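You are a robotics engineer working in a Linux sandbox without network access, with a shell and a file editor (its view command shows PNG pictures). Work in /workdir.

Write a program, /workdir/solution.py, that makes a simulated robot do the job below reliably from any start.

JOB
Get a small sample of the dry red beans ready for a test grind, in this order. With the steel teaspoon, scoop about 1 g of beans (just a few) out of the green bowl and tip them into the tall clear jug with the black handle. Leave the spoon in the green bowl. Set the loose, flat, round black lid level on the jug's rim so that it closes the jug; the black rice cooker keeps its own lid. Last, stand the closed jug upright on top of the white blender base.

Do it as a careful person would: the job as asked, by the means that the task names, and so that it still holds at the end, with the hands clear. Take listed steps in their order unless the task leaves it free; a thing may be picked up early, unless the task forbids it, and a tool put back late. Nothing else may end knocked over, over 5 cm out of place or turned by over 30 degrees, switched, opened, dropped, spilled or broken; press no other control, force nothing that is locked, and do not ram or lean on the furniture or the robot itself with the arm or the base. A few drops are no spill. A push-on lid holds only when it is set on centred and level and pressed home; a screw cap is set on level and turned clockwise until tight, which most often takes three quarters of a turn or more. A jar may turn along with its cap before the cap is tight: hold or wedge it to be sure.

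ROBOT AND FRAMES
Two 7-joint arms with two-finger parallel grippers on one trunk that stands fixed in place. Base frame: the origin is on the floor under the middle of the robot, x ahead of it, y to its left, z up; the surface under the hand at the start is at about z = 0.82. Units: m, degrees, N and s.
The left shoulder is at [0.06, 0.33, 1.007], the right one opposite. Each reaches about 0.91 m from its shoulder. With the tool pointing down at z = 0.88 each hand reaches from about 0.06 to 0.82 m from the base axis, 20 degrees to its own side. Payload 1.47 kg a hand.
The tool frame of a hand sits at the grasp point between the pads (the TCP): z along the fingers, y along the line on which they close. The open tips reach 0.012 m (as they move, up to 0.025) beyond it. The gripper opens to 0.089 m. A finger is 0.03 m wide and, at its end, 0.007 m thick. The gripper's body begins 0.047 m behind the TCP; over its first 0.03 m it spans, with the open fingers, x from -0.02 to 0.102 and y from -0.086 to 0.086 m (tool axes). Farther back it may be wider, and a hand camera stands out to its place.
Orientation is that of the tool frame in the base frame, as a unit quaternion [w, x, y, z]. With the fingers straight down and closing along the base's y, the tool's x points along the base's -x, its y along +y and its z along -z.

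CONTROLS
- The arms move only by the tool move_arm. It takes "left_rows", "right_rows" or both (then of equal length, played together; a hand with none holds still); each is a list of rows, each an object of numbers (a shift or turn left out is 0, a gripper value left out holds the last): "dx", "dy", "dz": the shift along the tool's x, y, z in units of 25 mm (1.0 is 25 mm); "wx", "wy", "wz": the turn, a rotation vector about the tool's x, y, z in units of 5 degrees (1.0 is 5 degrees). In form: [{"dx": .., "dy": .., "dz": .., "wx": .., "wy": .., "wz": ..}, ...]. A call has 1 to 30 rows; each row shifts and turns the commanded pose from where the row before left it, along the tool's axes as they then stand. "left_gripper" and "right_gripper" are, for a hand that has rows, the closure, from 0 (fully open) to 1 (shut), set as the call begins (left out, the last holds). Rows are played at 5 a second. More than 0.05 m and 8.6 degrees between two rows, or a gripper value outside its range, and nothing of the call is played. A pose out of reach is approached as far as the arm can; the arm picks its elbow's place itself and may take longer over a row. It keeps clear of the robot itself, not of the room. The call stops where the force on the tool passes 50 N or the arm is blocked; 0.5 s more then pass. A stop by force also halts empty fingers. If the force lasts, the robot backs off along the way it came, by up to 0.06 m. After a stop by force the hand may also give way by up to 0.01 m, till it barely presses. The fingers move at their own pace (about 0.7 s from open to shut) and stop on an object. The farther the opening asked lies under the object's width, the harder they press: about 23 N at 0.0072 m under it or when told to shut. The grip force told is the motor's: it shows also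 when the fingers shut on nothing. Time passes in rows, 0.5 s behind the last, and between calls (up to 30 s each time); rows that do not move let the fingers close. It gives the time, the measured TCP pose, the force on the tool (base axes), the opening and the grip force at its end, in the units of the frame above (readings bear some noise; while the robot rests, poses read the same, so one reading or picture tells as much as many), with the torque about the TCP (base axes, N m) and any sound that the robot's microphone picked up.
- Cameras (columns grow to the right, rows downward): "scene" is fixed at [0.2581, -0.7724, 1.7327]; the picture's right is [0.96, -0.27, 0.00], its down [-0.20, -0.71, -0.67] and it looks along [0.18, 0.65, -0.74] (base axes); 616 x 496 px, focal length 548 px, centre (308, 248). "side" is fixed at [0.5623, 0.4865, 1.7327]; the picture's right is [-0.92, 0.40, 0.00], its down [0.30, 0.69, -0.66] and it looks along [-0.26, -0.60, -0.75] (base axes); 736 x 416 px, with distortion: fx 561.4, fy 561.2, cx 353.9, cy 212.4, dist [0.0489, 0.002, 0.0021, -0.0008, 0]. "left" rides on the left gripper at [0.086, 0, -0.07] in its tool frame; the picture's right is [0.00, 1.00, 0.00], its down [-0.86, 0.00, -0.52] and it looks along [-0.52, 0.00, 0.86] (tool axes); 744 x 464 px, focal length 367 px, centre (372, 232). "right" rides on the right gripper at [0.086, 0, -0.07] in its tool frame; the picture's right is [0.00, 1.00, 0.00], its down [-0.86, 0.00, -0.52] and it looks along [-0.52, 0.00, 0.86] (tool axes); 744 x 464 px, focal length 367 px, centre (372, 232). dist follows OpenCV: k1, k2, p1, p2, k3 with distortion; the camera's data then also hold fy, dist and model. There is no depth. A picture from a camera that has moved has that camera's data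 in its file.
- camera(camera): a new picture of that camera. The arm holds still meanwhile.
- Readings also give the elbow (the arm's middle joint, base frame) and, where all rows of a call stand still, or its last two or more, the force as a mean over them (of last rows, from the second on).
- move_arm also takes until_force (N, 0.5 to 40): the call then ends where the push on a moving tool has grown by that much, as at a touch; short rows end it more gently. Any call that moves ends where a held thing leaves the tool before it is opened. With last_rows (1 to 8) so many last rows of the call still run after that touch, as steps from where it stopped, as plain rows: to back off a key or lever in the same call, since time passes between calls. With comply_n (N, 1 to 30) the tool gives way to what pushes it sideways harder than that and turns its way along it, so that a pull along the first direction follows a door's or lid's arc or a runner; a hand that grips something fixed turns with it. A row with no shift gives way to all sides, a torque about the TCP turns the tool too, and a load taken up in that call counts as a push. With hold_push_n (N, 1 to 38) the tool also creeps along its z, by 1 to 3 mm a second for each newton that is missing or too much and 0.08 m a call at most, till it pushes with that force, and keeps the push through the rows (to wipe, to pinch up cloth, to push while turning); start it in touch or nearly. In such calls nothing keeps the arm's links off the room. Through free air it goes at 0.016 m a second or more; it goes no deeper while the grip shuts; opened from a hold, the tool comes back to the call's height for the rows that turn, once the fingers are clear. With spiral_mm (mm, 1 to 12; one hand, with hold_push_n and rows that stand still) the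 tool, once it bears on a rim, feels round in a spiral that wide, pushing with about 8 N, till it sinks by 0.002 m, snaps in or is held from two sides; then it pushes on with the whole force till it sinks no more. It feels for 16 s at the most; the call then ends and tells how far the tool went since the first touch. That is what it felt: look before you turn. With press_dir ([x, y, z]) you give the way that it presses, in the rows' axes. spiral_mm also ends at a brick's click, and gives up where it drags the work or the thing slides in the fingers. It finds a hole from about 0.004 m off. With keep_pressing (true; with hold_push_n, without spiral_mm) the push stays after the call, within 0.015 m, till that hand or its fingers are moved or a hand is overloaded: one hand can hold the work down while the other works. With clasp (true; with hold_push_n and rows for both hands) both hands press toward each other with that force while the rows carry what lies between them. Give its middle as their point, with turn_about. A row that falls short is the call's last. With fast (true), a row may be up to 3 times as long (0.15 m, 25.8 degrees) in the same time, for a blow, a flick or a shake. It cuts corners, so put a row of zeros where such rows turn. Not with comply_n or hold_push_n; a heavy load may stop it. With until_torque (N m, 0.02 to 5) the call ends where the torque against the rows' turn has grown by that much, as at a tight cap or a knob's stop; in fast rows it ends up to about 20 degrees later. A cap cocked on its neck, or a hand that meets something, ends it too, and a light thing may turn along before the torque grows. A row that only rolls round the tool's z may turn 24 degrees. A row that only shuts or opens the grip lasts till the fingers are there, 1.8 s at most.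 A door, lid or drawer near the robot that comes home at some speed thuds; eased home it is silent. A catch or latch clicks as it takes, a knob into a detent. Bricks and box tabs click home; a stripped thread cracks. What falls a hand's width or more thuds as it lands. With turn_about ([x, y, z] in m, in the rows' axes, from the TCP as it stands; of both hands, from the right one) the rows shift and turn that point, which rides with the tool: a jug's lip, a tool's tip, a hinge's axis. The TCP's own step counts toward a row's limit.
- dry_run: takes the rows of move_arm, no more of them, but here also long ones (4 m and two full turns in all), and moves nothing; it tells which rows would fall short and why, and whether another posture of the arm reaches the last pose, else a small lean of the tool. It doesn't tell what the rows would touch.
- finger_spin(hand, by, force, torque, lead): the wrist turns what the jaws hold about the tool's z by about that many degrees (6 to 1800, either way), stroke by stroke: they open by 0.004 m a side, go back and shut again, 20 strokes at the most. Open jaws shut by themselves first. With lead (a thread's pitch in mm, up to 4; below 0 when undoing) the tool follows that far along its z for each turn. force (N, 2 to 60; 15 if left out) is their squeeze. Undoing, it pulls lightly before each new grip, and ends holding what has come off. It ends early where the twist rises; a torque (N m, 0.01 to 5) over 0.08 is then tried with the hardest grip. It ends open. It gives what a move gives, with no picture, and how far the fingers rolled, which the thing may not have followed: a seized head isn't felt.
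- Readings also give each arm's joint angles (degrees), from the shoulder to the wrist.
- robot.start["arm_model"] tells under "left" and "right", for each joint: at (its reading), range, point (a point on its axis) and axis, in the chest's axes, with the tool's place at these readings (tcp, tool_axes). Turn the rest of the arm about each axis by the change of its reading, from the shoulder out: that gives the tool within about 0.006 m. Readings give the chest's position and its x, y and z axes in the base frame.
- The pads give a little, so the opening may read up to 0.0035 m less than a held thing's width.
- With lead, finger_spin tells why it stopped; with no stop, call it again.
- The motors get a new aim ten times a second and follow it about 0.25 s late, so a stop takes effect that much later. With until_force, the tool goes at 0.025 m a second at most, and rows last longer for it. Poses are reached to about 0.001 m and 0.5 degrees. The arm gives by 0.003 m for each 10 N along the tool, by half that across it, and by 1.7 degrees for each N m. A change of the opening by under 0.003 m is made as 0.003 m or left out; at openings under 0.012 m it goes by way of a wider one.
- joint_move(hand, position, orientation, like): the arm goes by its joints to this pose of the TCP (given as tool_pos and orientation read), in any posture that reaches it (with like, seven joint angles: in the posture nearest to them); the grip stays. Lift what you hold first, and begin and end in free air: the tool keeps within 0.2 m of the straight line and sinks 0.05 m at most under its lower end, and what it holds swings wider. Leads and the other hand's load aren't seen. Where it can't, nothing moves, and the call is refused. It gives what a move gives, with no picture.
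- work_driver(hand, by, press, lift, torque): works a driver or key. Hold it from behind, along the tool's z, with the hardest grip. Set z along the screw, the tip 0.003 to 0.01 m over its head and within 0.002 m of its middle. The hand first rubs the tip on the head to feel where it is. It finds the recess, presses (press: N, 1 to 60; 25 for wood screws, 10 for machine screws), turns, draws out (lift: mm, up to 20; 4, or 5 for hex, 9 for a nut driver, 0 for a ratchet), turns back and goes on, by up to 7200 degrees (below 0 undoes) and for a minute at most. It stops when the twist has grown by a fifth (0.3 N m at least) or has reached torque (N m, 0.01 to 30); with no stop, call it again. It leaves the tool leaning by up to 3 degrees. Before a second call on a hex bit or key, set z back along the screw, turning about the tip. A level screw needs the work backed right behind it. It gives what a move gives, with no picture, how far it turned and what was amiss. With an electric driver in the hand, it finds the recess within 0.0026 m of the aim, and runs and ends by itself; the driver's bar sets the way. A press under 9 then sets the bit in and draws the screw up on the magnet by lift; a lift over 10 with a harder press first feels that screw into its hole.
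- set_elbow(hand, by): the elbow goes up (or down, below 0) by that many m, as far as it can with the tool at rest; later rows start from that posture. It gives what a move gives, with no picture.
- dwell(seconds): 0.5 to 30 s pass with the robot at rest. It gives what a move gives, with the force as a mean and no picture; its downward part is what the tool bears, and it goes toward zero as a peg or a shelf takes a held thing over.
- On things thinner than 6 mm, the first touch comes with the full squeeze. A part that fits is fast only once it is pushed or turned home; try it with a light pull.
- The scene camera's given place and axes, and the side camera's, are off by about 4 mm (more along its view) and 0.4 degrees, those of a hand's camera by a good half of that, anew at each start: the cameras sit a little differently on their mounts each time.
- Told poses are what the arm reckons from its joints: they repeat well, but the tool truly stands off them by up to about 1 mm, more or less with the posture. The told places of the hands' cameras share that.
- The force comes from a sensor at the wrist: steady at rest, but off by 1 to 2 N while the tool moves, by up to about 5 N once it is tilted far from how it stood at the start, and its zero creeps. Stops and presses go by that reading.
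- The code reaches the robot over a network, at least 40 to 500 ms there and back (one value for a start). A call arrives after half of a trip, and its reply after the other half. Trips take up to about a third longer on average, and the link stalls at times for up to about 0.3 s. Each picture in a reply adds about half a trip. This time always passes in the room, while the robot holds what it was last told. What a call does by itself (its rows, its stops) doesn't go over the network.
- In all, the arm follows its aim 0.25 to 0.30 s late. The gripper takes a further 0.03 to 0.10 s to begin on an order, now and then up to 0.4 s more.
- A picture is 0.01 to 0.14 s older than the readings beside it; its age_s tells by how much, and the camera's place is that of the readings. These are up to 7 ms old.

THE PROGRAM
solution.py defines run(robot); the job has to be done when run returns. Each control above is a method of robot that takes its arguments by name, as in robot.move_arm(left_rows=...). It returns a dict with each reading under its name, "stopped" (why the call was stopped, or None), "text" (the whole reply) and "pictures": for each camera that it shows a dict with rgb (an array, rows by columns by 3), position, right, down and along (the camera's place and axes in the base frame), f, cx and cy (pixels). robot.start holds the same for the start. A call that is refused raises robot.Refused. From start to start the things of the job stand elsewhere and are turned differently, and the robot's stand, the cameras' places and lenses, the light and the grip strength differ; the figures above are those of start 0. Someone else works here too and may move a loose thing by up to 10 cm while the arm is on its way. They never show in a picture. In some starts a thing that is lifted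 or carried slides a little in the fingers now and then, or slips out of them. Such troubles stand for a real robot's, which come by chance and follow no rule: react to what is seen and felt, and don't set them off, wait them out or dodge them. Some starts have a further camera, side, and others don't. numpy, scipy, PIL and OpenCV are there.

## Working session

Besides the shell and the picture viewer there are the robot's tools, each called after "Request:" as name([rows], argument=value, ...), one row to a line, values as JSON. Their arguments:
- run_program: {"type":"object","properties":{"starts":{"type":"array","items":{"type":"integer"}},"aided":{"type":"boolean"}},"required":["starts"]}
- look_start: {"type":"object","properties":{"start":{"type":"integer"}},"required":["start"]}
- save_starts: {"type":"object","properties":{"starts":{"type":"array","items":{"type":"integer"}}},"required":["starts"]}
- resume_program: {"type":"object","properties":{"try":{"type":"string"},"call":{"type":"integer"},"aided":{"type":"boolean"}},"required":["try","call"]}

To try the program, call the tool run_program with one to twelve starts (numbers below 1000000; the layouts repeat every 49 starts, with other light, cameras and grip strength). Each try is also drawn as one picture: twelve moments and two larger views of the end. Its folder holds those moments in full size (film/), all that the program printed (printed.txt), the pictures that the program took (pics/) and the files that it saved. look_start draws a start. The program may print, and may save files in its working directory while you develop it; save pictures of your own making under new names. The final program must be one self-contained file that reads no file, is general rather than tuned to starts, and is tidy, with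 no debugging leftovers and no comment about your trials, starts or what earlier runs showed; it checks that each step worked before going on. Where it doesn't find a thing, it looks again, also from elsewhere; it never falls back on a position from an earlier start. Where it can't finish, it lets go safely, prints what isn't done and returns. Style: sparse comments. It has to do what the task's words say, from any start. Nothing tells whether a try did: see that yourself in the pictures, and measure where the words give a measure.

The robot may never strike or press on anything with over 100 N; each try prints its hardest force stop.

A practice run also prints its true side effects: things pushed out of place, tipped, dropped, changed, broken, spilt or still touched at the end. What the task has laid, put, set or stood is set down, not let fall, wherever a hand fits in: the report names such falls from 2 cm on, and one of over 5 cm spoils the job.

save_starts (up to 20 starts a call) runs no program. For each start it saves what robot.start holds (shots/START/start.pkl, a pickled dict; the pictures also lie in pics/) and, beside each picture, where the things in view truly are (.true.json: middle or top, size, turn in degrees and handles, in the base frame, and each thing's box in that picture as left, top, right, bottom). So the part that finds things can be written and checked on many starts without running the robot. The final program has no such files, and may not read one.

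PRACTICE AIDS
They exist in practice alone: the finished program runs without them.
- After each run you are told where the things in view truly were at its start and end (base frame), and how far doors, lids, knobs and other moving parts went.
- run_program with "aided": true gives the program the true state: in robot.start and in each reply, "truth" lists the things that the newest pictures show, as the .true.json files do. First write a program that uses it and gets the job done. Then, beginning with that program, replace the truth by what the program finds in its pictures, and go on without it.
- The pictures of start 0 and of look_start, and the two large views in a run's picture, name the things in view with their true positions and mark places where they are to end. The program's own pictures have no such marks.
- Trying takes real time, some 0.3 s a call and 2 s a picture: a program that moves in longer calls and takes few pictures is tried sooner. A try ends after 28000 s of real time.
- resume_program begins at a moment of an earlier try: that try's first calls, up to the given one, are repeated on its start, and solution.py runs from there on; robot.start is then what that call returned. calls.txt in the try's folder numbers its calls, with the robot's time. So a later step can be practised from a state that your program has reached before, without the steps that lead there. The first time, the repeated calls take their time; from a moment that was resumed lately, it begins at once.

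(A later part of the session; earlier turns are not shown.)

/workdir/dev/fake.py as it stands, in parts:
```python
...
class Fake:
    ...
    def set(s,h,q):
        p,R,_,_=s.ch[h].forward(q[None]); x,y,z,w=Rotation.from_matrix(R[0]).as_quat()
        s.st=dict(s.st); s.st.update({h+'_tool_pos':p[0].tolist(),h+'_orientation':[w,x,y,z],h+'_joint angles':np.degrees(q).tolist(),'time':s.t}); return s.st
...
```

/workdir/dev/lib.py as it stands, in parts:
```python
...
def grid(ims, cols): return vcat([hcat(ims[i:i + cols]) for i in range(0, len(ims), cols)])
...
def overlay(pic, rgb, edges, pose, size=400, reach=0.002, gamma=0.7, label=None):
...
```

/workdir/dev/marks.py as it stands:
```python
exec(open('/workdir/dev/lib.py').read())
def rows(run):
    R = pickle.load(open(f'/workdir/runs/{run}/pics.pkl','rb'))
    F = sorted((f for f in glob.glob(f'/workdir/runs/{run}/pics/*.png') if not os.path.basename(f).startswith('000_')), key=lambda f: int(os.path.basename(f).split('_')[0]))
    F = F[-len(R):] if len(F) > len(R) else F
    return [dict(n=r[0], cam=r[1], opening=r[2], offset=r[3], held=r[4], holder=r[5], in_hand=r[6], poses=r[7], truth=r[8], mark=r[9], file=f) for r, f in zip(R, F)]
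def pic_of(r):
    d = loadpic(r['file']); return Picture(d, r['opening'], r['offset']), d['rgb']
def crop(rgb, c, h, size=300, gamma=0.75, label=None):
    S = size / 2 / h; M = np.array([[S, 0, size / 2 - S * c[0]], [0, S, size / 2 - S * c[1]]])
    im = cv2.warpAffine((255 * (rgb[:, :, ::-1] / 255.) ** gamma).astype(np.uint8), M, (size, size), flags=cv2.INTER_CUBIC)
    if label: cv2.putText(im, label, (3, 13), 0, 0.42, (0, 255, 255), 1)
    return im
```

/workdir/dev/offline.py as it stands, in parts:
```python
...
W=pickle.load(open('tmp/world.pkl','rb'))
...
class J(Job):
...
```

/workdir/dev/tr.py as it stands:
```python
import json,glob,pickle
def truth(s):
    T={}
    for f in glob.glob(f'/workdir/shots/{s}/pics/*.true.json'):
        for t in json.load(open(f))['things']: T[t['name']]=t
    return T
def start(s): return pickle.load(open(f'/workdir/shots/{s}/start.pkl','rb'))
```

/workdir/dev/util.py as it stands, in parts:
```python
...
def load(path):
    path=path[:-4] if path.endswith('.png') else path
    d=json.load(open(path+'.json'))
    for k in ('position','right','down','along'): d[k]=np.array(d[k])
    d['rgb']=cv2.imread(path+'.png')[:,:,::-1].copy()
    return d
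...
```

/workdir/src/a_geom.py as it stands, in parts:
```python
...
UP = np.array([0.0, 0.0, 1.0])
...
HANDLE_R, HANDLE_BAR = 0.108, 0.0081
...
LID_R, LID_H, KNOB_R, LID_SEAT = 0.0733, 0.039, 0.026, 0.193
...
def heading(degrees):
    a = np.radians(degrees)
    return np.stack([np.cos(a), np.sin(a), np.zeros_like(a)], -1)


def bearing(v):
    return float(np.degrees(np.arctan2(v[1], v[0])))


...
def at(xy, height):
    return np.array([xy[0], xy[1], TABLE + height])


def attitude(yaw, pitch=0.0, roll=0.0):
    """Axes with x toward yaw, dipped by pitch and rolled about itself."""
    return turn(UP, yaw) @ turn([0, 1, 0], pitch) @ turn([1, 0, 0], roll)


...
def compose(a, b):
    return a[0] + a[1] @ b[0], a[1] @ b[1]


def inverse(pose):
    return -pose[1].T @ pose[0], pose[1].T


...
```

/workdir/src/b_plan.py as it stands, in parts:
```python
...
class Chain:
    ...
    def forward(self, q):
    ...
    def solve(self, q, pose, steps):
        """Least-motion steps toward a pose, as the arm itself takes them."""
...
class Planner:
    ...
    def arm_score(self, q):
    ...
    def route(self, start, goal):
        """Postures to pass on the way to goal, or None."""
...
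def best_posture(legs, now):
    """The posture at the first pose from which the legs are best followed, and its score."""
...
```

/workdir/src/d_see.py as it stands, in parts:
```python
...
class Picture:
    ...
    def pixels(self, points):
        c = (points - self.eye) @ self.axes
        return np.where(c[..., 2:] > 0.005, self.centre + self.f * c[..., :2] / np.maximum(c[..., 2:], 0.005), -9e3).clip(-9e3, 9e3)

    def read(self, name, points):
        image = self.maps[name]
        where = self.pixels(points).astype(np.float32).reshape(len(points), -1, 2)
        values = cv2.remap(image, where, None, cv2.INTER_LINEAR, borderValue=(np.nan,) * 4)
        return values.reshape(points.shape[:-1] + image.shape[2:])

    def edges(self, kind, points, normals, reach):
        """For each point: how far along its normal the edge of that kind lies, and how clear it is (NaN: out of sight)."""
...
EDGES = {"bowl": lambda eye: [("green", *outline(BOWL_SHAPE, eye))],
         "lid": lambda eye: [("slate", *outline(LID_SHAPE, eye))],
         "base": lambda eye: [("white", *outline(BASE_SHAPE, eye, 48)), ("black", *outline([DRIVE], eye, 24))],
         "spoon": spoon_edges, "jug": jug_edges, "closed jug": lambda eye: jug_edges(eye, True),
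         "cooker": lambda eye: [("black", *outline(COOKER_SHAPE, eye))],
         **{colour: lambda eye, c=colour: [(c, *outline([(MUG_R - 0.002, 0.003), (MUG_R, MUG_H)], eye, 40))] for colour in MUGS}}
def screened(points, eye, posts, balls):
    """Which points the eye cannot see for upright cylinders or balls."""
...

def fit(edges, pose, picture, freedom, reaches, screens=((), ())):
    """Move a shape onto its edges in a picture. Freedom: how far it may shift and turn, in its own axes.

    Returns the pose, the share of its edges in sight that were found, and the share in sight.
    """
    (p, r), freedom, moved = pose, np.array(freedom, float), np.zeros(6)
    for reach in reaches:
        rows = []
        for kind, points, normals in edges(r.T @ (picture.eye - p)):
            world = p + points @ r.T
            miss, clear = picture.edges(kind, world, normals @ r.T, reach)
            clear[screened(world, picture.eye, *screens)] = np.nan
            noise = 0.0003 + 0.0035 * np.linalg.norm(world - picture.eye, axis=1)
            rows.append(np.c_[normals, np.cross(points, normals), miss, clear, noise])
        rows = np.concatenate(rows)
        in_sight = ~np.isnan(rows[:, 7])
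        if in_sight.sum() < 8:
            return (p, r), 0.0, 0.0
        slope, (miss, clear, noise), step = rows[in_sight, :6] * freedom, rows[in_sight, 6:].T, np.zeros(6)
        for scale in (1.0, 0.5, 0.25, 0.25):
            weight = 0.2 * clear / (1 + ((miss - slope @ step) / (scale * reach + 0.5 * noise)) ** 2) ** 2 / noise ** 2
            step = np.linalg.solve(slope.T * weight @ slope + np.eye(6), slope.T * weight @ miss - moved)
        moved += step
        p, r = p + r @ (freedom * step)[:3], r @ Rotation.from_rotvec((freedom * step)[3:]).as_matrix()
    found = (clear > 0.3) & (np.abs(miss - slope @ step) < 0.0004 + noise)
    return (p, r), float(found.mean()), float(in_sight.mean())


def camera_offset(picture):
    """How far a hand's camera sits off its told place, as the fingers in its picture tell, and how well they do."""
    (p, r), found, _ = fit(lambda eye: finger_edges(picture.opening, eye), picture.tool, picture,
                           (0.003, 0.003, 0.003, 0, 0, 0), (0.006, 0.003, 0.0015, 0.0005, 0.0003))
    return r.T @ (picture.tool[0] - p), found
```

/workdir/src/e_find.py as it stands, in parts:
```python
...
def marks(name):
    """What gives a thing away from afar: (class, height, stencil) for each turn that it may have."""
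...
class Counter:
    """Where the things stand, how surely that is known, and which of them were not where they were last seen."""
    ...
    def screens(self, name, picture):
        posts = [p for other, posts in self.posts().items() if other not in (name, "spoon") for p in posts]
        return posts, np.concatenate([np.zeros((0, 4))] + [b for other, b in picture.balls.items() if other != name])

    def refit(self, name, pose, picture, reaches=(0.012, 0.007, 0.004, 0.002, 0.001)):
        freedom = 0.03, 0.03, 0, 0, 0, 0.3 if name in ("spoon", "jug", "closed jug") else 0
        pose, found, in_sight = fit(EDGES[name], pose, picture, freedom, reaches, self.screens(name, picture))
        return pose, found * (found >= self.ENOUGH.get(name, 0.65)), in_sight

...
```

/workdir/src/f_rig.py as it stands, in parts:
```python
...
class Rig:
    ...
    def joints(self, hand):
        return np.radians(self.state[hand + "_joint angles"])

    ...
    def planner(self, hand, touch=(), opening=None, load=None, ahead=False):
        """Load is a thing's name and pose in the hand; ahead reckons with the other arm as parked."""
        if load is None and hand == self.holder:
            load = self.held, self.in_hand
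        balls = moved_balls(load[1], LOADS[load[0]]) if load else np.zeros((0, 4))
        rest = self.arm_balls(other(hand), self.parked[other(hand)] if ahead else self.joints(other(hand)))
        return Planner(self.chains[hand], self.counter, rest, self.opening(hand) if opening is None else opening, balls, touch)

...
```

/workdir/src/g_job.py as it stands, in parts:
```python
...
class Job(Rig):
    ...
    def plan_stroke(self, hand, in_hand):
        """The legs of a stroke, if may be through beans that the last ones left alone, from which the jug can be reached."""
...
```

View /workdir/tmp/m.png

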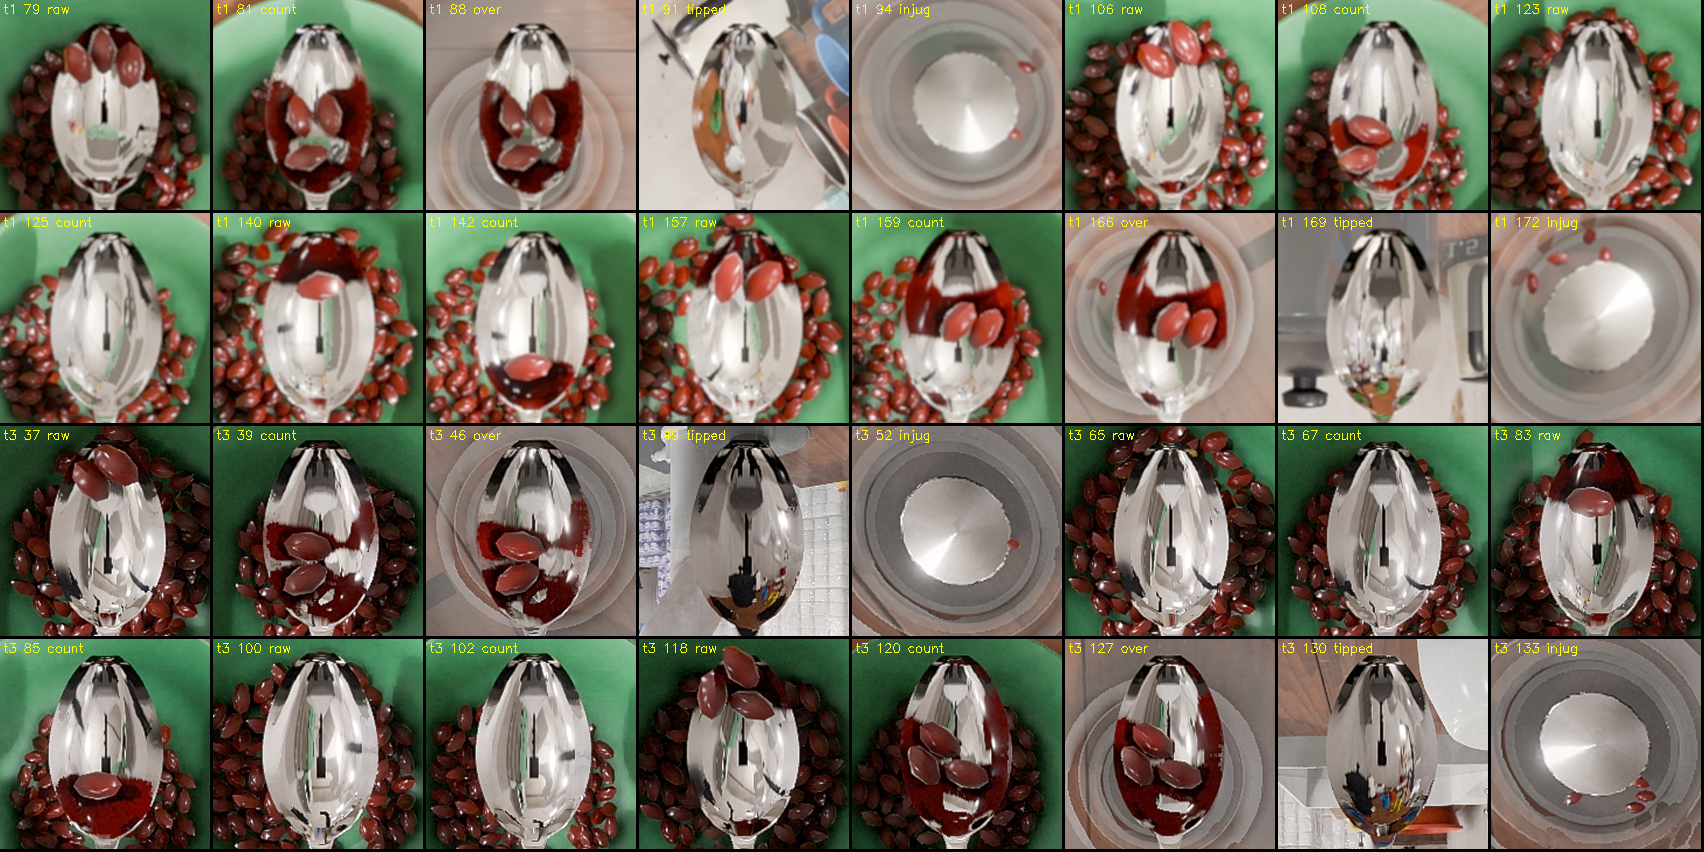

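View /workdir/tmp/m2.png

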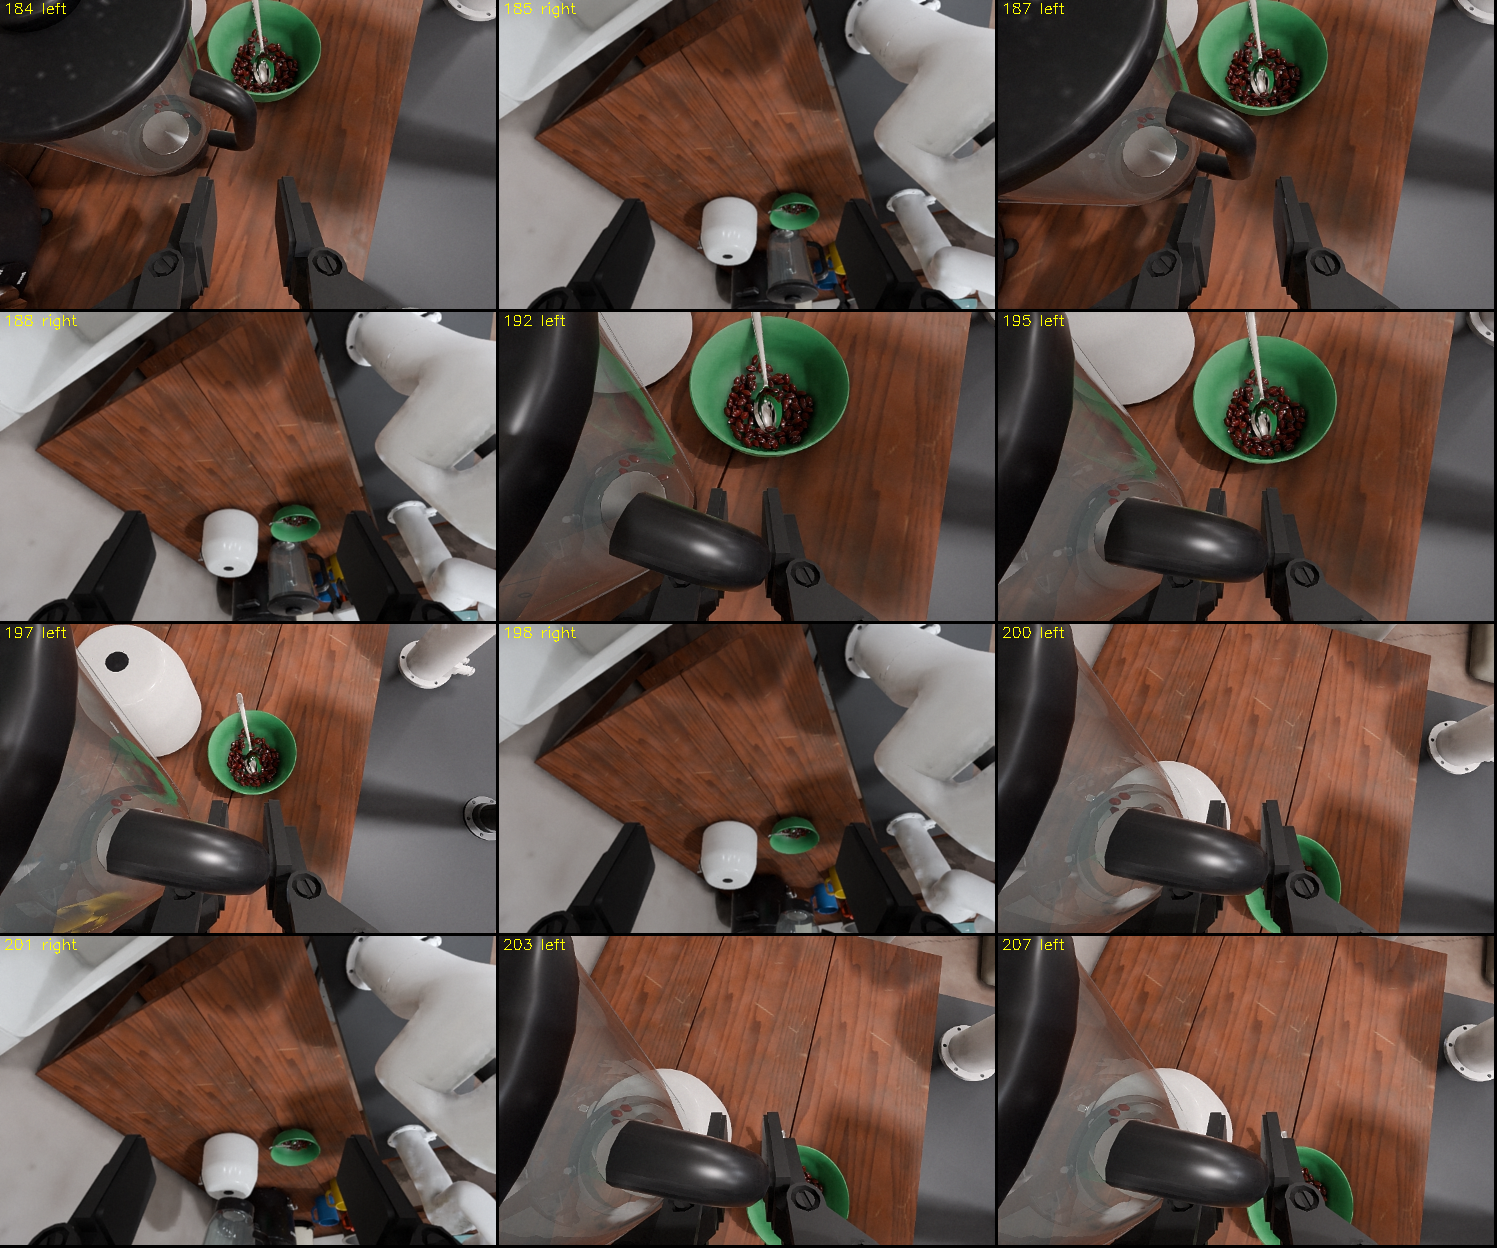

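```bash
cd /workdir && python3 - <<'EOF'
exec(open('/workdir/dev/marks.py').read())
ims=[]
for run in ('014_start1','014_start3'):
  R=rows(run); k=0
  last=[i for i,r in enumerate(R) if r['mark']=='injug'][-1]
  for r in R[last:]:
    t=r['truth'].get('blender jug')
    if not t: continue
    p,rgb=pic_of(r); c3=np.array(t['centre'])-0.025*heading(t['yaw'])-0.085*UP
    d=np.linalg.norm(c3-p.eye); c=p.pixels(c3[None])[0]
    if d<0.42 and 30<c[0]<714 and 30<c[1]<434 and k<10:
        ims.append(crop(rgb,c,0.06*p.f/d,320,label=f"{run[-2:]} {r['n']}")); k+=1
cv2.imwrite('tmp/m.png',grid(ims,5))
EOF
ls runs/014_start1 runs/014_start1/film | head -40
```

```text
runs/014_start1:
calls.txt
film
film.png
log.txt
pics
pics.pkl
printed.txt
solution.py

runs/014_start1/film:
00_0s.png
01_28s.png
02_45s.png
03_72s.png
04_94s.png
05_123s.png
06_153s.png
07_200s.png
08_252s.png
09_330s.png
10_390s.png
11_477s.png
```

View /workdir/tmp/m.png

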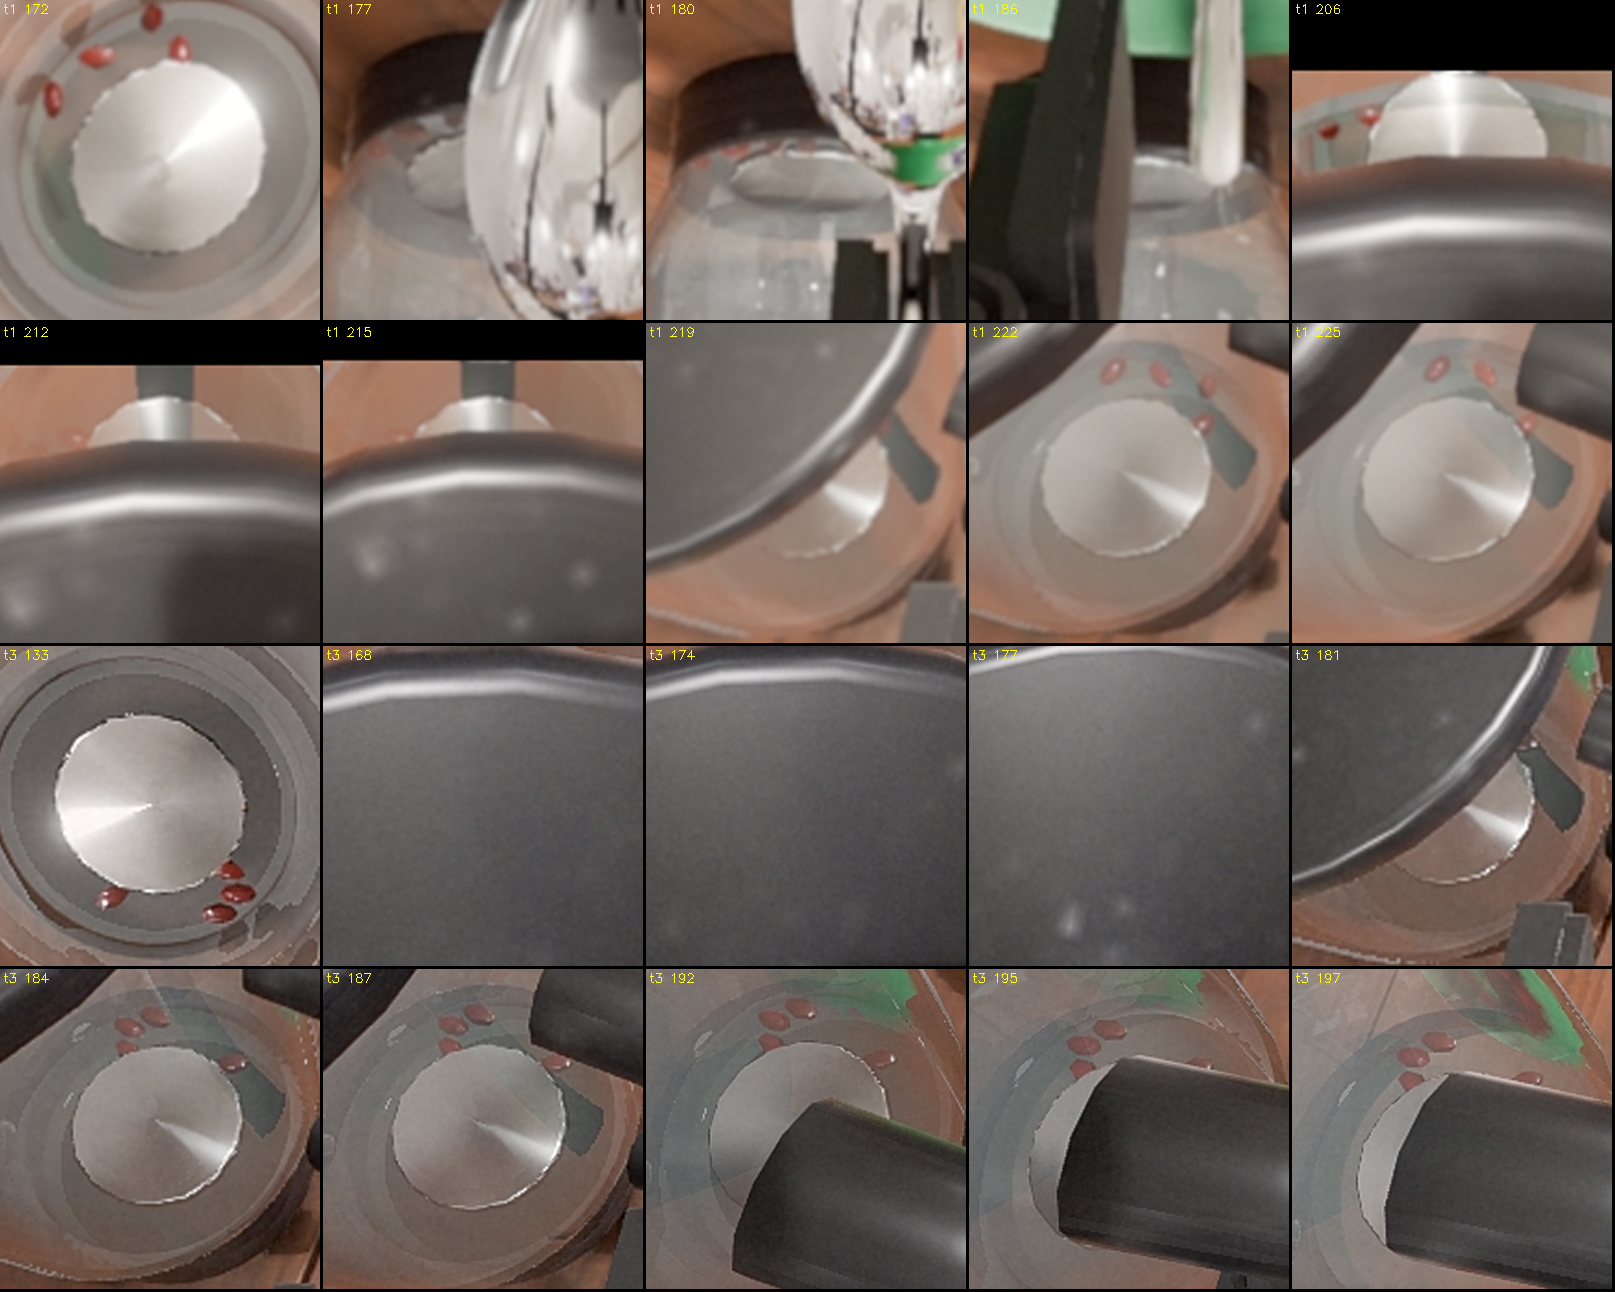

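```bash
cd /workdir && tail -12 runs/014_start4/log.txt | cut -c1-260; tail -5 runs/014_start4/calls.txt | cut -c1-400; echo; grep -n -E "base|TROUBLE|STEP" runs/014_start6/log.txt | cut -c1-150 | head -40
```

```text
   held spoon f=0.74 s=0.43 shift=[-0.2, -0.1, 0.1] turn=[0.1, -0.1, -0.1] at=[0.232, 0.2125, 1.0614] ypr=[-102.2, -2.0, 2.4] true=[0.232, 0.214, 1.068] -102.0 tilt=1 z=[1.061, 1.076]
   best scoop and tip the beans (0, (0, 35, 85)) 0.69
TROUBLE joint_move was refused (it found no way there; nothing moved)
STEP fetch_beans 1
   best scoop and tip the beans (0, (0, 35, 85)) 0.69
TROUBLE joint_move was refused (it found no way there; nothing moved)
STEP fetch_beans 2
   best scoop and tip the beans (0, (0, 35, 85)) 0.69
TROUBLE joint_move was refused (it found no way there; nothing moved)
STEP fetch_beans 3
   best scoop and tip the beans (0, (0, 35, 85)) 0.69
TROUBLE joint_move was refused (it found no way there; nothing moved)
25 41.9 s move_arm
26 42.0 s camera
27 43.2 s move_arm
28 46.0 s move_arm
29 46.0 s camera

1:STEP survey 0
11:   note base [0.7255, -0.0371] 0 f=0.76 s=0.99 doubt=6.1 moved=-1.0 err=[-2.5, 1.9]
18:   missing base 0.56
21:   note base [0.7255, -0.0371] 0 f=0.76 s=0.99 doubt=6.1 moved=0.0 err=[-2.5, 1.9]
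23:STEP fetch_beans 0
31:   missing base 0.56
32:TROUBLE the base is not where it was
33:STEP fetch_beans 1
35:   missing base 0.56
37:   missing base 0.0
43:   missing base 0.0
50:   missing base 0.0
54:   missing base 0.11
62:   missing base 0.22
68:   missing base 0.0
69:TROUBLE cannot find the base
70:STEP fetch_beans 2
73:   missing base 0.11
76:   missing base 0.18
79:   missing base 0.0
86:   missing base 0.0
90:   missing base 0.11
98:   missing base 0.24
104:   missing base 0.11
105:TROUBLE cannot find the base
106:STEP fetch_beans 3
109:   missing base 0.11
112:   missing base 0.18
115:   missing base 0.0
122:   missing base 0.0
126:   missing base 0.11
134:   missing base 0.22
140:   missing base 0.11
141:TROUBLE cannot find the base
```

```bash
cd /workdir && python3 - <<'EOF'
exec(open('/workdir/dev/marks.py').read())
ims=[]
R=rows('014_start6')
T=R[0]['truth']
for r in R[:12]:
    p,rgb=pic_of(r); pose=at((0.728,-0.039),0),attitude(0)
    c=Counter(); c.poses=dict(r['poses']); 
    f=fit(EDGES['base'],pose,p,(0.03,0.03,0,0,0,0),(0.012,0.007,0.004,0.002,0.001),c.screens('base',p))
    ims.append(overlay(p,rgb,EDGES['base'],pose,size=300,label=f"{r['n']} {r['cam']} {f[1]:.2f} {f[2]:.2f}"))
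cv2.imwrite('tmp/m.png',grid(ims,6))
EOF
```

```text
(no output)
```

View /workdir/tmp/m.png

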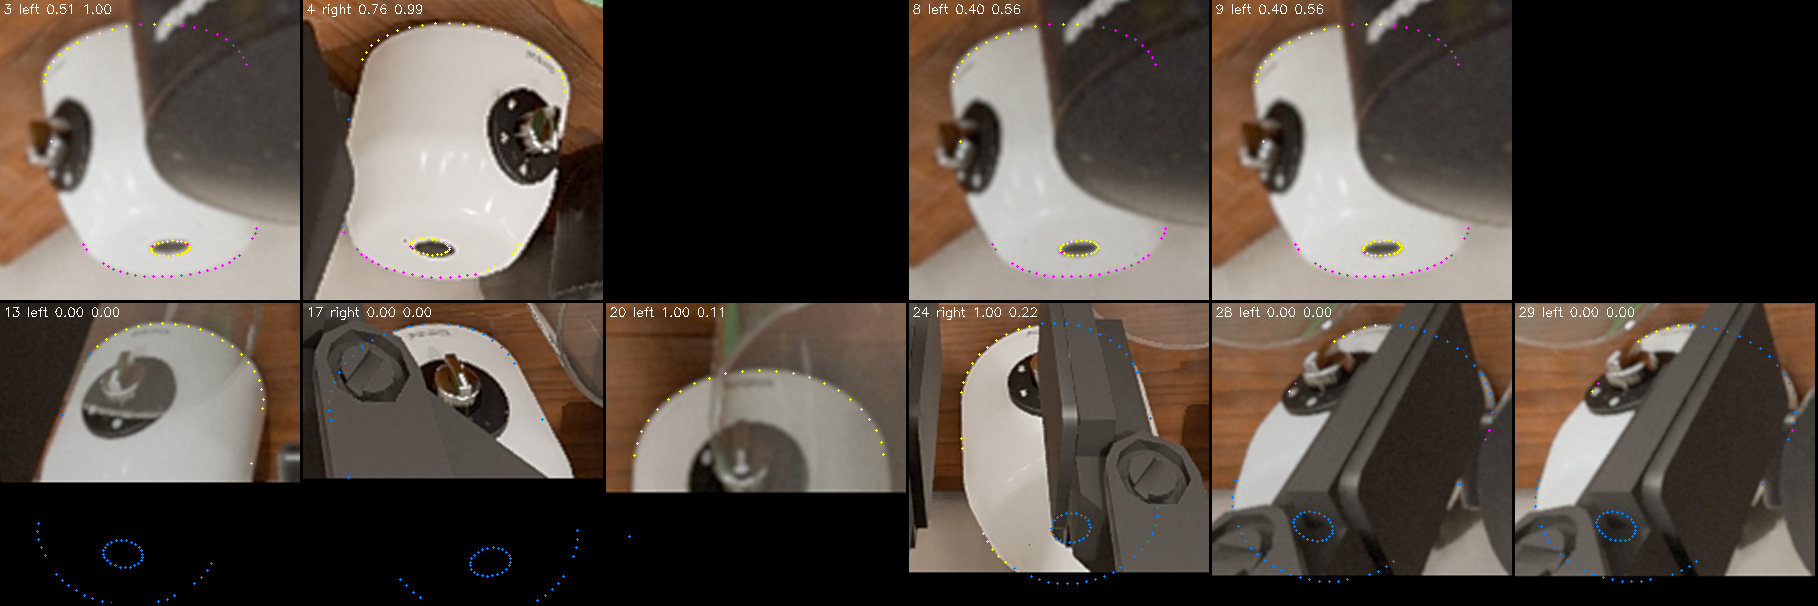

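```bash
cd /workdir && grep -E "^\s+\[3[0-9]\]|\[2[6-9]\]" runs/014_start4/log.txt | cut -c1-240; cat > tmp/t1.py <<'EOF'
exec(open('/workdir/dev/offline.py').read().split("if __name__")[0])
exec(open('/workdir/dev/marks.py').read().split("\n",1)[1])
import re
R=rows('014_start4'); r=R[-1]
L=open('runs/014_start4/log.txt').read()
ql=eval(re.findall(r' l n=.* q=(\[[^]]*\])',L)[-1]); qr=eval(re.findall(r' r n=.* q=(\[[^]]*\])',L)[-1])
f=Fake(4); f.st['stopped']=None; j=J(f); j.n=4
j.counter.wall=W[4][0]; j.counter.poses=r['poses']; f.set('left',np.radians(ql)); j.state=f.set('right',np.radians(qr)); j.parked={'right':np.radians(qr)}
f.st['left_gripper_width']=0.007
j.holder,j.held,j.in_hand='left','spoon',r['in_hand']
yaw,legs=j.plan_stroke('left',j.in_hand)
goal,score=best_posture(legs,j.joints('left')); print(ql,np.degrees(goal).round(),score)
free=j.planner('left'); way=free.route(j.joints('left'),goal); print(np.degrees(way).round())
q0=j.joints('left')
for t in np.linspace(0,1,9):
    q=q0+t*(way[0]-q0); p,rot=j.chains['left'].forward(q[None])[:2]; print(p[0],rot[0][:,2],free.arm_score(q[None]))
print(np.degrees(j.chains['left'].low),np.degrees(j.chains['left'].high))
EOF
OMP_NUM_THREADS=1 python3 tmp/t1.py
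```

```text
  [26] camera left
  [27] 43.2 move_ l n=3  p=[0.2266, 0.1883, 0.8615] z=[-0.11, -0.49, -0.86] w=0.0068/26.7 F=[-0.4, 1.3, 1.4] T=[-0.04, -0.08, 0.05] q=[99, -60, -65, 157, 142, -46, 145]  
  [28] 46.0 move_ l n=11  p=[0.2337, 0.2239, 1.091] z=[-0.1, -0.49, -0.87] w=0.0068/26.6 F=[-0.3, 1.4, 1.2] T=[-0.08, -0.06, 0.04] q=[98, -60, -39, 126, 163, -79, 145]  
  [29] camera left
[98, -60, -39, 126, 163, -79, 145] [27. 12. 35. 81. 10. 96. 64.] 0.684207499027252
[[ 49. -18.  21.  86.  89.  -2. 111.]
 [ 27.  12.  35.  81.  10.  96.  64.]]
[0.2363 0.2228 1.0925] [-0.0977 -0.5012 -0.8598] [0.5]
[0.2991 0.1996 1.1401] [ 0.2657 -0.5549 -0.7883] [1.0755]
[0.3499 0.18   1.2111] [ 0.5586 -0.5607 -0.6112] [1.6509]
[0.3794 0.1559 1.2969] [ 0.7438 -0.5562 -0.3707] [2.2264]
[0.3847 0.1211 1.3856] [ 0.8127 -0.5708 -0.1167] [2.6996]
[0.3683 0.0731 1.4655] [ 0.779  -0.6182  0.1053] [2.9683]
[0.3362 0.0136 1.5281] [ 0.6689 -0.6949  0.2641] [2.4557]
[ 0.2957 -0.0519  1.5688] [ 0.5124 -0.786   0.3459] [1.9179]
[ 0.2538 -0.1163  1.588 ] [ 0.3363 -0.8727  0.3541] [1.3664]
[-175. -116. -175.   -3. -175.  -95. -175.] [175. 118. 175. 181. 175. 178. 175.]
```

```bash
cd /workdir && cat > tmp/t2.py <<'EOF'
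exec(open('/workdir/dev/lib.py').read())
W=pickle.load(open('tmp/world.pkl','rb'))
for n in range(49):
    w,P=W[n]
    print(n,f'{w:.2f}',*[f"{k[:3]}({P[k][0][0]:.2f},{P[k][0][1]:.2f}"+(f",{bearing(P[k][1][:,0]):.0f})" if k in('jug','spoon') else ')') for k in ('spoon','bowl','jug','lid','base','cooker') if k in P])
EOF
python3 tmp/t2.py
```

```text
0 0.85 spo(0.28,0.06,121) bow(0.39,-0.11) jug(0.47,0.03,180) lid(0.42,-0.32) bas(0.69,-0.29) coo(0.66,0.25)
1 0.90 spo(0.41,0.16,-88) bow(0.43,-0.03) jug(0.59,0.18,180) lid(0.35,-0.25) bas(0.70,-0.03) coo(0.77,0.39)
2 0.85 spo(0.26,0.18,0) bow(0.35,0.04) jug(0.43,0.18,180) lid(0.45,-0.14) bas(0.65,0.12) coo(0.62,0.40)
3 0.84 spo(0.25,0.16,-178) bow(0.39,0.03) jug(0.47,0.17,180) lid(0.26,-0.17) bas(0.58,-0.00) coo(0.67,0.39)
4 0.84 spo(0.23,0.18,-102) bow(0.32,-0.12) jug(0.44,0.13,180) lid(0.39,-0.39) bas(0.72,-0.16) coo(0.63,0.34)
5 0.85 spo(0.22,0.13,-72) bow(0.39,-0.16) jug(0.47,-0.02,180) lid(0.35,-0.36) bas(0.70,-0.10) coo(0.66,0.20)
6 0.85 spo(0.30,0.01,0) bow(0.47,-0.17) jug(0.47,0.00,180) lid(0.40,-0.39) bas(0.73,-0.04) coo(0.66,0.23)
7 0.85 spo(0.38,0.25,179) bow(0.27,-0.19) jug(0.47,0.12,180) lid(0.51,-0.22) bas(0.68,0.04) coo(0.66,0.34)
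8 0.85 spo(0.24,0.15,84) bow(0.39,-0.14) jug(0.47,-0.01,180) lid(0.41,-0.33) bas(0.69,-0.10) coo(0.66,0.21)
9 0.85 spo(0.24,0.21,72) bow(0.43,-0.06) jug(0.51,0.08,180) lid(0.45,-0.26) bas(0.74,-0.14) coo(0.71,0.30)
10 0.89 spo(0.31,0.12,160) bow(0.31,-0.01) jug(0.51,0.08,-86) lid(0.46,-0.22) bas(0.79,-0.04) coo(0.71,0.31)
11 0.89 spo(0.28,0.10,90) bow(0.35,-0.17) jug(0.52,-0.01,180) lid(0.40,-0.38) bas(0.80,-0.10) coo(0.71,0.21)
12 0.90 spo(0.30,0.25,162) bow(0.37,-0.13) jug(0.52,0.12,164) lid(0.56,-0.23) bas(0.78,0.14) coo(0.71,0.46)
13 0.86 spo(0.26,0.32,-134) bow(0.39,0.10) jug(0.47,0.24,-180) lid(0.32,-0.12) bas(0.72,0.10) coo(0.68,0.46)
14 0.85 spo(0.30,0.07,-159) bow(0.51,-0.15) jug(0.47,0.17,-9) lid(0.28,-0.34) bas(0.72,0.05)
15 0.85 spo(0.24,0.28,83) bow(0.39,-0.08) jug(0.47,0.06,180) lid(0.44,-0.39) bas(0.67,-0.10) coo(0.68,0.28)
16 0.90 spo(0.33,0.21,41) bow(0.44,-0.02) jug(0.52,0.12,-180) lid(0.37,-0.20) bas(0.77,-0.16) coo(0.73,0.34)
17 0.90 spo(0.38,0.18,-109) bow(0.50,0.04) jug(0.58,0.18,-180) lid(0.56,-0.19) bas(0.78,-0.02)
18 0.89 spo(0.28,0.22,-125) bow(0.44,0.06) jug(0.52,0.20,180) lid(0.49,-0.28) bas(0.81,-0.12) coo(0.72,0.37)
19 0.90 spo(0.36,0.30,-176) bow(0.41,0.04) jug(0.49,0.18,-180) lid(0.41,-0.15) bas(0.72,-0.17) coo(0.68,0.39)
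20 0.99 spo(0.39,0.29,95) bow(0.54,0.11) jug(0.62,0.25,180) lid(0.48,-0.27) bas(0.77,-0.07)
21 0.85 spo(0.23,0.19,134) bow(0.44,-0.01) jug(0.52,0.13,180) lid(0.42,-0.37) bas(0.75,-0.10) coo(0.72,0.35)
22 0.85 spo(0.24,0.21,-66) bow(0.39,0.01) jug(0.47,0.15,180) lid(0.40,-0.26) bas(0.62,-0.10) coo(0.66,0.37)
23 0.85 spo(0.28,0.16,91) bow(0.26,-0.06) jug(0.49,0.02,105) lid(0.43,-0.25) bas(0.68,-0.22) coo(0.72,0.30)
24 0.90 spo(0.28,0.16,74) bow(0.44,-0.05) jug(0.52,0.09,180) lid(0.52,-0.24) bas(0.77,-0.12) coo(0.71,0.30)
25 0.85 spo(0.30,-0.01,0) bow(0.43,-0.16) jug(0.47,-0.01,180) lid(0.39,-0.37) bas(0.64,-0.26) coo(0.67,0.21)
26 0.84 spo(0.41,0.14,2) bow(0.45,-0.16) jug(0.47,0.03,180) lid(0.50,-0.40) bas(0.67,-0.15) coo(0.66,0.25)
27 0.85 spo(0.28,0.21,-74) bow(0.33,-0.04) jug(0.47,0.17,112) lid(0.33,-0.32) bas(0.66,-0.12) coo(0.70,0.39)
28 0.90 spo(0.27,0.08,65) bow(0.44,-0.13) jug(0.52,0.01,180) lid(0.50,-0.41) bas(0.74,-0.36) coo(0.72,0.23)
29 0.90 spo(0.30,0.21,-140) bow(0.51,-0.06) jug(0.53,0.15,1) lid(0.42,-0.32) bas(0.80,0.01) coo(0.78,0.30)
30 0.84 spo(0.27,0.10,51) bow(0.48,-0.14) jug(0.47,0.02,-180) lid(0.33,-0.36) bas(0.72,-0.10) coo(0.66,0.24)
31 0.91 spo(0.34,0.13,-118) bow(0.48,-0.01) jug(0.49,0.20,-87) lid(0.32,-0.34) bas(0.74,-0.15) coo(0.79,0.36)
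32 0.85 spo(0.28,0.27,108) bow(0.39,0.10) jug(0.47,0.24,-180) lid(0.36,-0.12) bas(0.69,-0.03) coo(0.67,0.45)
33 0.84 spo(0.30,0.00,0) bow(0.39,-0.14) jug(0.47,-0.00,180) lid(0.43,-0.40) bas(0.68,-0.04) coo(0.66,0.22)
34 0.84 spo(0.28,0.13,-7) bow(0.48,-0.34) jug(0.47,0.01,180) lid(0.30,-0.30) bas(0.73,-0.12) coo(0.66,0.23)
35 0.85 spo(0.23,0.17,90) bow(0.39,-0.11) jug(0.47,0.03,180) lid(0.29,-0.31) bas(0.67,-0.22) coo(0.66,0.25)
36 0.90 spo(0.35,-0.04,0) bow(0.44,-0.18) jug(0.52,-0.04,180) lid(0.40,-0.41) bas(0.70,-0.36) coo(0.71,0.18)
37 0.85 spo(0.30,-0.04,0) bow(0.39,-0.18) jug(0.47,-0.04,180) lid(0.32,-0.39) bas(0.61,-0.33) coo(0.66,0.18)
38 0.84 spo(0.24,0.04,110) bow(0.36,-0.16) jug(0.47,0.04,180) lid(0.30,-0.34) bas(0.58,-0.21) coo(0.67,0.25)
39 0.84 spo(0.30,-0.04,0) bow(0.39,-0.18) jug(0.47,-0.04,180) lid(0.44,-0.38) bas(0.72,-0.31) coo(0.66,0.18)
40 0.85 spo(0.23,0.09,98) bow(0.39,-0.12) jug(0.47,0.02,-180) lid(0.33,-0.33) bas(0.69,-0.15) coo(0.66,0.24)
41 0.85 spo(0.43,0.21,179) bow(0.39,-0.06) jug(0.47,0.08,180) lid(0.33,-0.26) bas(0.69,-0.25) coo(0.67,0.30)
42 0.90 spo(0.30,0.07,-174) bow(0.44,-0.07) jug(0.52,0.07,180) lid(0.47,-0.26) bas(0.77,-0.17) coo(0.71,0.29)
43 0.85 spo(0.30,0.20,22) bow(0.45,-0.01) jug(0.53,0.13,180) lid(0.36,-0.33) bas(0.70,-0.19) coo(0.73,0.34)
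44 0.85 spo(0.25,0.13,171) bow(0.35,-0.17) jug(0.47,0.06,180) lid(0.41,-0.38) bas(0.74,-0.04) coo(0.66,0.28)
45 0.84 spo(0.27,0.08,65) bow(0.31,-0.28) jug(0.47,0.06,180) lid(0.48,-0.29) bas(0.69,-0.02) coo(0.67,0.28)
46 0.84 spo(0.30,-0.10,0) bow(0.39,-0.24) jug(0.47,-0.10,180) lid(0.30,-0.45) bas(0.71,-0.17) coo(0.66,0.12)
47 0.85 spo(0.30,-0.01,0) bow(0.39,-0.15) jug(0.47,-0.01,180) lid(0.28,-0.41) bas(0.67,-0.37) coo(0.66,0.21)
48 0.85 spo(0.34,0.12,9) bow(0.39,-0.13) jug(0.47,0.01,-180) lid(0.27,-0.35) bas(0.63,-0.29) coo(0.66,0.23)
```

```bash
cd /workdir && python3 - <<'EOF'
import re
s=open('src/d_see.py').read()
old=s[s.index('def fit('):s.index('def camera_offset')]
new='''def fit(edges, pose, pictures, freedom, reaches, screens=None, pivot=np.zeros(3)):
    """Move a shape onto its edges in pictures. Freedom: how far it may shift, and turn about the pivot, in its own axes.

    Returns the pose, the share of its edges in sight that were found, and the share in sight.
    """
    (p, r), freedom, moved = pose, np.array(freedom, float), np.zeros(6)
    for reach in reaches:
        rows = []
        for picture in pictures:
            for kind, points, normals in edges(r.T @ (picture.eye - p)):
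                world = p + points @ r.T
                miss, clear = picture.edges(kind, world, normals @ r.T, reach)
                if screens:
                    clear[screened(world, picture.eye, *screens(picture))] = np.nan
                noise = 0.0003 + 0.0035 * np.linalg.norm(world - picture.eye, axis=1)
                rows.append(np.c_[normals, np.cross(points - pivot, normals), miss, clear, noise])
        rows = np.concatenate(rows)
        in_sight = ~np.isnan(rows[:, 7])
        if in_sight.sum() < 8:
            return (p, r), 0.0, 0.0
        slope, (miss, clear, noise), step = rows[in_sight, :6] * freedom, rows[in_sight, 6:].T, np.zeros(6)
        for scale in (1.0, 0.5, 0.25, 0.25):
            weight = 0.2 * clear / (1 + ((miss - slope @ step) / (scale * reach + 0.5 * noise)) ** 2) ** 2 / noise ** 2
            step = np.linalg.solve(slope.T * weight @ slope + np.eye(6), slope.T * weight @ miss - moved)
        moved += step
        twist = Rotation.from_rotvec((freedom * step)[3:]).as_matrix()
        p, r = compose((p, r), ((freedom * step)[:3] + pivot - twist @ pivot, twist))
    found = (clear > 0.3) & (np.abs(miss - slope @ step) < 0.0004 + noise)
    return (p, r), float(found.mean()), float(in_sight.mean())


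'''
s=s.replace(old,new).replace("picture.tool, picture,\n","picture.tool, [picture],\n")
open('src/d_see.py','w').write(s)
s=open('src/e_find.py').read()
s=s.replace("fit(EDGES[name], pose, picture, freedom, reaches, self.screens(name, picture))","fit(EDGES[name], pose, [picture], freedom, reaches, functools.partial(self.screens, name))")
open('src/e_find.py','w').write(s)
EOF
cat > tmp/t3.py <<'EOF'
exec(open('/workdir/dev/marks.py').read())
GRIP=np.array([HANDLE_R,0,0.133])
ims=[]
for run in sys.argv[1:]:
    R=rows(run); ih=None
    for i,r in enumerate(R):
        if r['held']!='closed jug' or r['cam']!=r['holder']: continue
        p,rgb=pic_of(r); ih=ih or r['in_hand']
        t=r['truth']; 
        pose,f,s=fit(EDGES['closed jug'],compose(p.tool,ih),[p],(0.002,0.002,0.003,0.1,0.1,0.1),(0.01,0.006,0.003,0.002,0.001),pivot=GRIP)
        ih=compose(inverse(p.tool),pose)
        lid=pose[0]+pose[1][:,2]*(LID_SEAT+0.0195)
        print(r['n'],f'{f:.2f} {s:.2f}',pose[0],f'yaw {bearing(pose[1][:,0]):.0f} tilt {np.degrees(np.arccos(pose[1][2,2])):.1f}','c',pose[0]+pose[1]@[0.025,0,0.103],'true',t['blender jug']['centre'],t['blender jug']['yaw'],t['blender jug'].get('tilt'),'lid',lid,t.get('blender lid',{}).get('centre'))
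        ims.append(overlay(p,rgb,EDGES['closed jug'],pose,size=400,label=f"{r['n']}"))
cv2.imwrite('tmp/m.png',grid(ims[:12],4))
EOF
python3 tmp/t3.py 014_start1 014_start3
```

```text
230 0.52 0.23 [0.5762 0.1955 0.8169] yaw -177 tilt 4.7 c [0.5566 0.1876 0.9207] true [0.56, 0.18, 0.923] -180.0 0 lid [0.5873 0.1819 1.0286] [0.585, 0.181, 1.032]
233 0.37 0.28 [0.5804 0.1964 0.8447] yaw -177 tilt 4.4 c [0.557  0.1872 0.9477] true [0.558, 0.186, 0.943] -175.0 4 lid [0.5836 0.1802 1.0566] [0.588, 0.185, 1.051]
235 0.45 0.23 [0.5888 0.201  1.0019] yaw -177 tilt 5.9 c [0.5589 0.1901 1.103 ] true [0.559, 0.189, 1.094] -174.0 4 lid [0.5784 0.1818 1.2133] [0.588, 0.188, 1.203]
238 0.55 0.23 [ 0.7126 -0.0165  1.0057] yaw -176 tilt 4.3 c [ 0.6855 -0.0257  1.1078] true [0.685, -0.027, 1.098] -174.0 5 lid [ 0.7081 -0.032   1.2176] [0.718, -0.026, 1.205]
241 0.43 0.24 [ 0.7183 -0.0204  0.9946] yaw -178 tilt 6.1 c [ 0.6848 -0.0282  1.0949] true [0.683, -0.028, 1.08] -175.0 5 lid [ 0.7006 -0.0347  1.206 ] [0.717, -0.028, 1.188]
245 0.50 0.22 [ 0.7237 -0.0199  0.9932] yaw -178 tilt 7.9 c [ 0.6863 -0.0273  1.0921] true [0.685, -0.028, 1.077] -175.0 4 lid [ 0.6976 -0.0332  1.2037] [0.715, -0.027, 1.185]
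192 0.58 0.20 [0.4814 0.1708 0.8335] yaw -179 tilt 6.8 c [0.4445 0.1721 0.9328] true [0.443, 0.174, 0.923] -180.0 0 lid [0.4565 0.1743 1.0445] [0.468, 0.175, 1.032]
195 0.45 0.21 [0.4786 0.1653 0.8562] yaw -179 tilt 6.8 c [0.4428 0.1705 0.9558] true [0.439, 0.189, 0.945] -171.0 4 lid [0.456  0.1769 1.0672] [0.468, 0.187, 1.054]
197 0.41 0.18 [0.4851 0.1629 1.0154] yaw 176 tilt 7.9 c [0.4463 0.1648 1.1139] true [0.443, 0.184, 1.098] -176.0 7 lid [0.4559 0.1631 1.2258] [0.474, 0.174, 1.206]
200 0.45 0.21 [ 0.596  -0.0061  1.0133] yaw 178 tilt 4.0 c [ 0.5639 -0.0042  1.1142] true [0.56, 0.011, 1.102] -176.0 8 lid [ 0.5811 -0.0037  1.2252] [0.595, 0.003, 1.208]
203 0.45 0.21 [ 0.5938 -0.0036  0.9975] yaw 179 tilt 6.2 c [ 0.5578 -0.0029  1.0972] true [0.555, 0.011, 1.084] -176.0 7 lid [ 0.5707 -0.0033  1.2088] [0.587, 0.002, 1.191]
207 0.45 0.21 [ 0.5954 -0.0041  0.992 ] yaw 179 tilt 6.9 c [ 0.5582 -0.0031  1.0913] true [0.556, 0.011, 1.078] -176.0 6 lid [ 0.5698 -0.003   1.203 ] [0.586, 0.002, 1.186]
```

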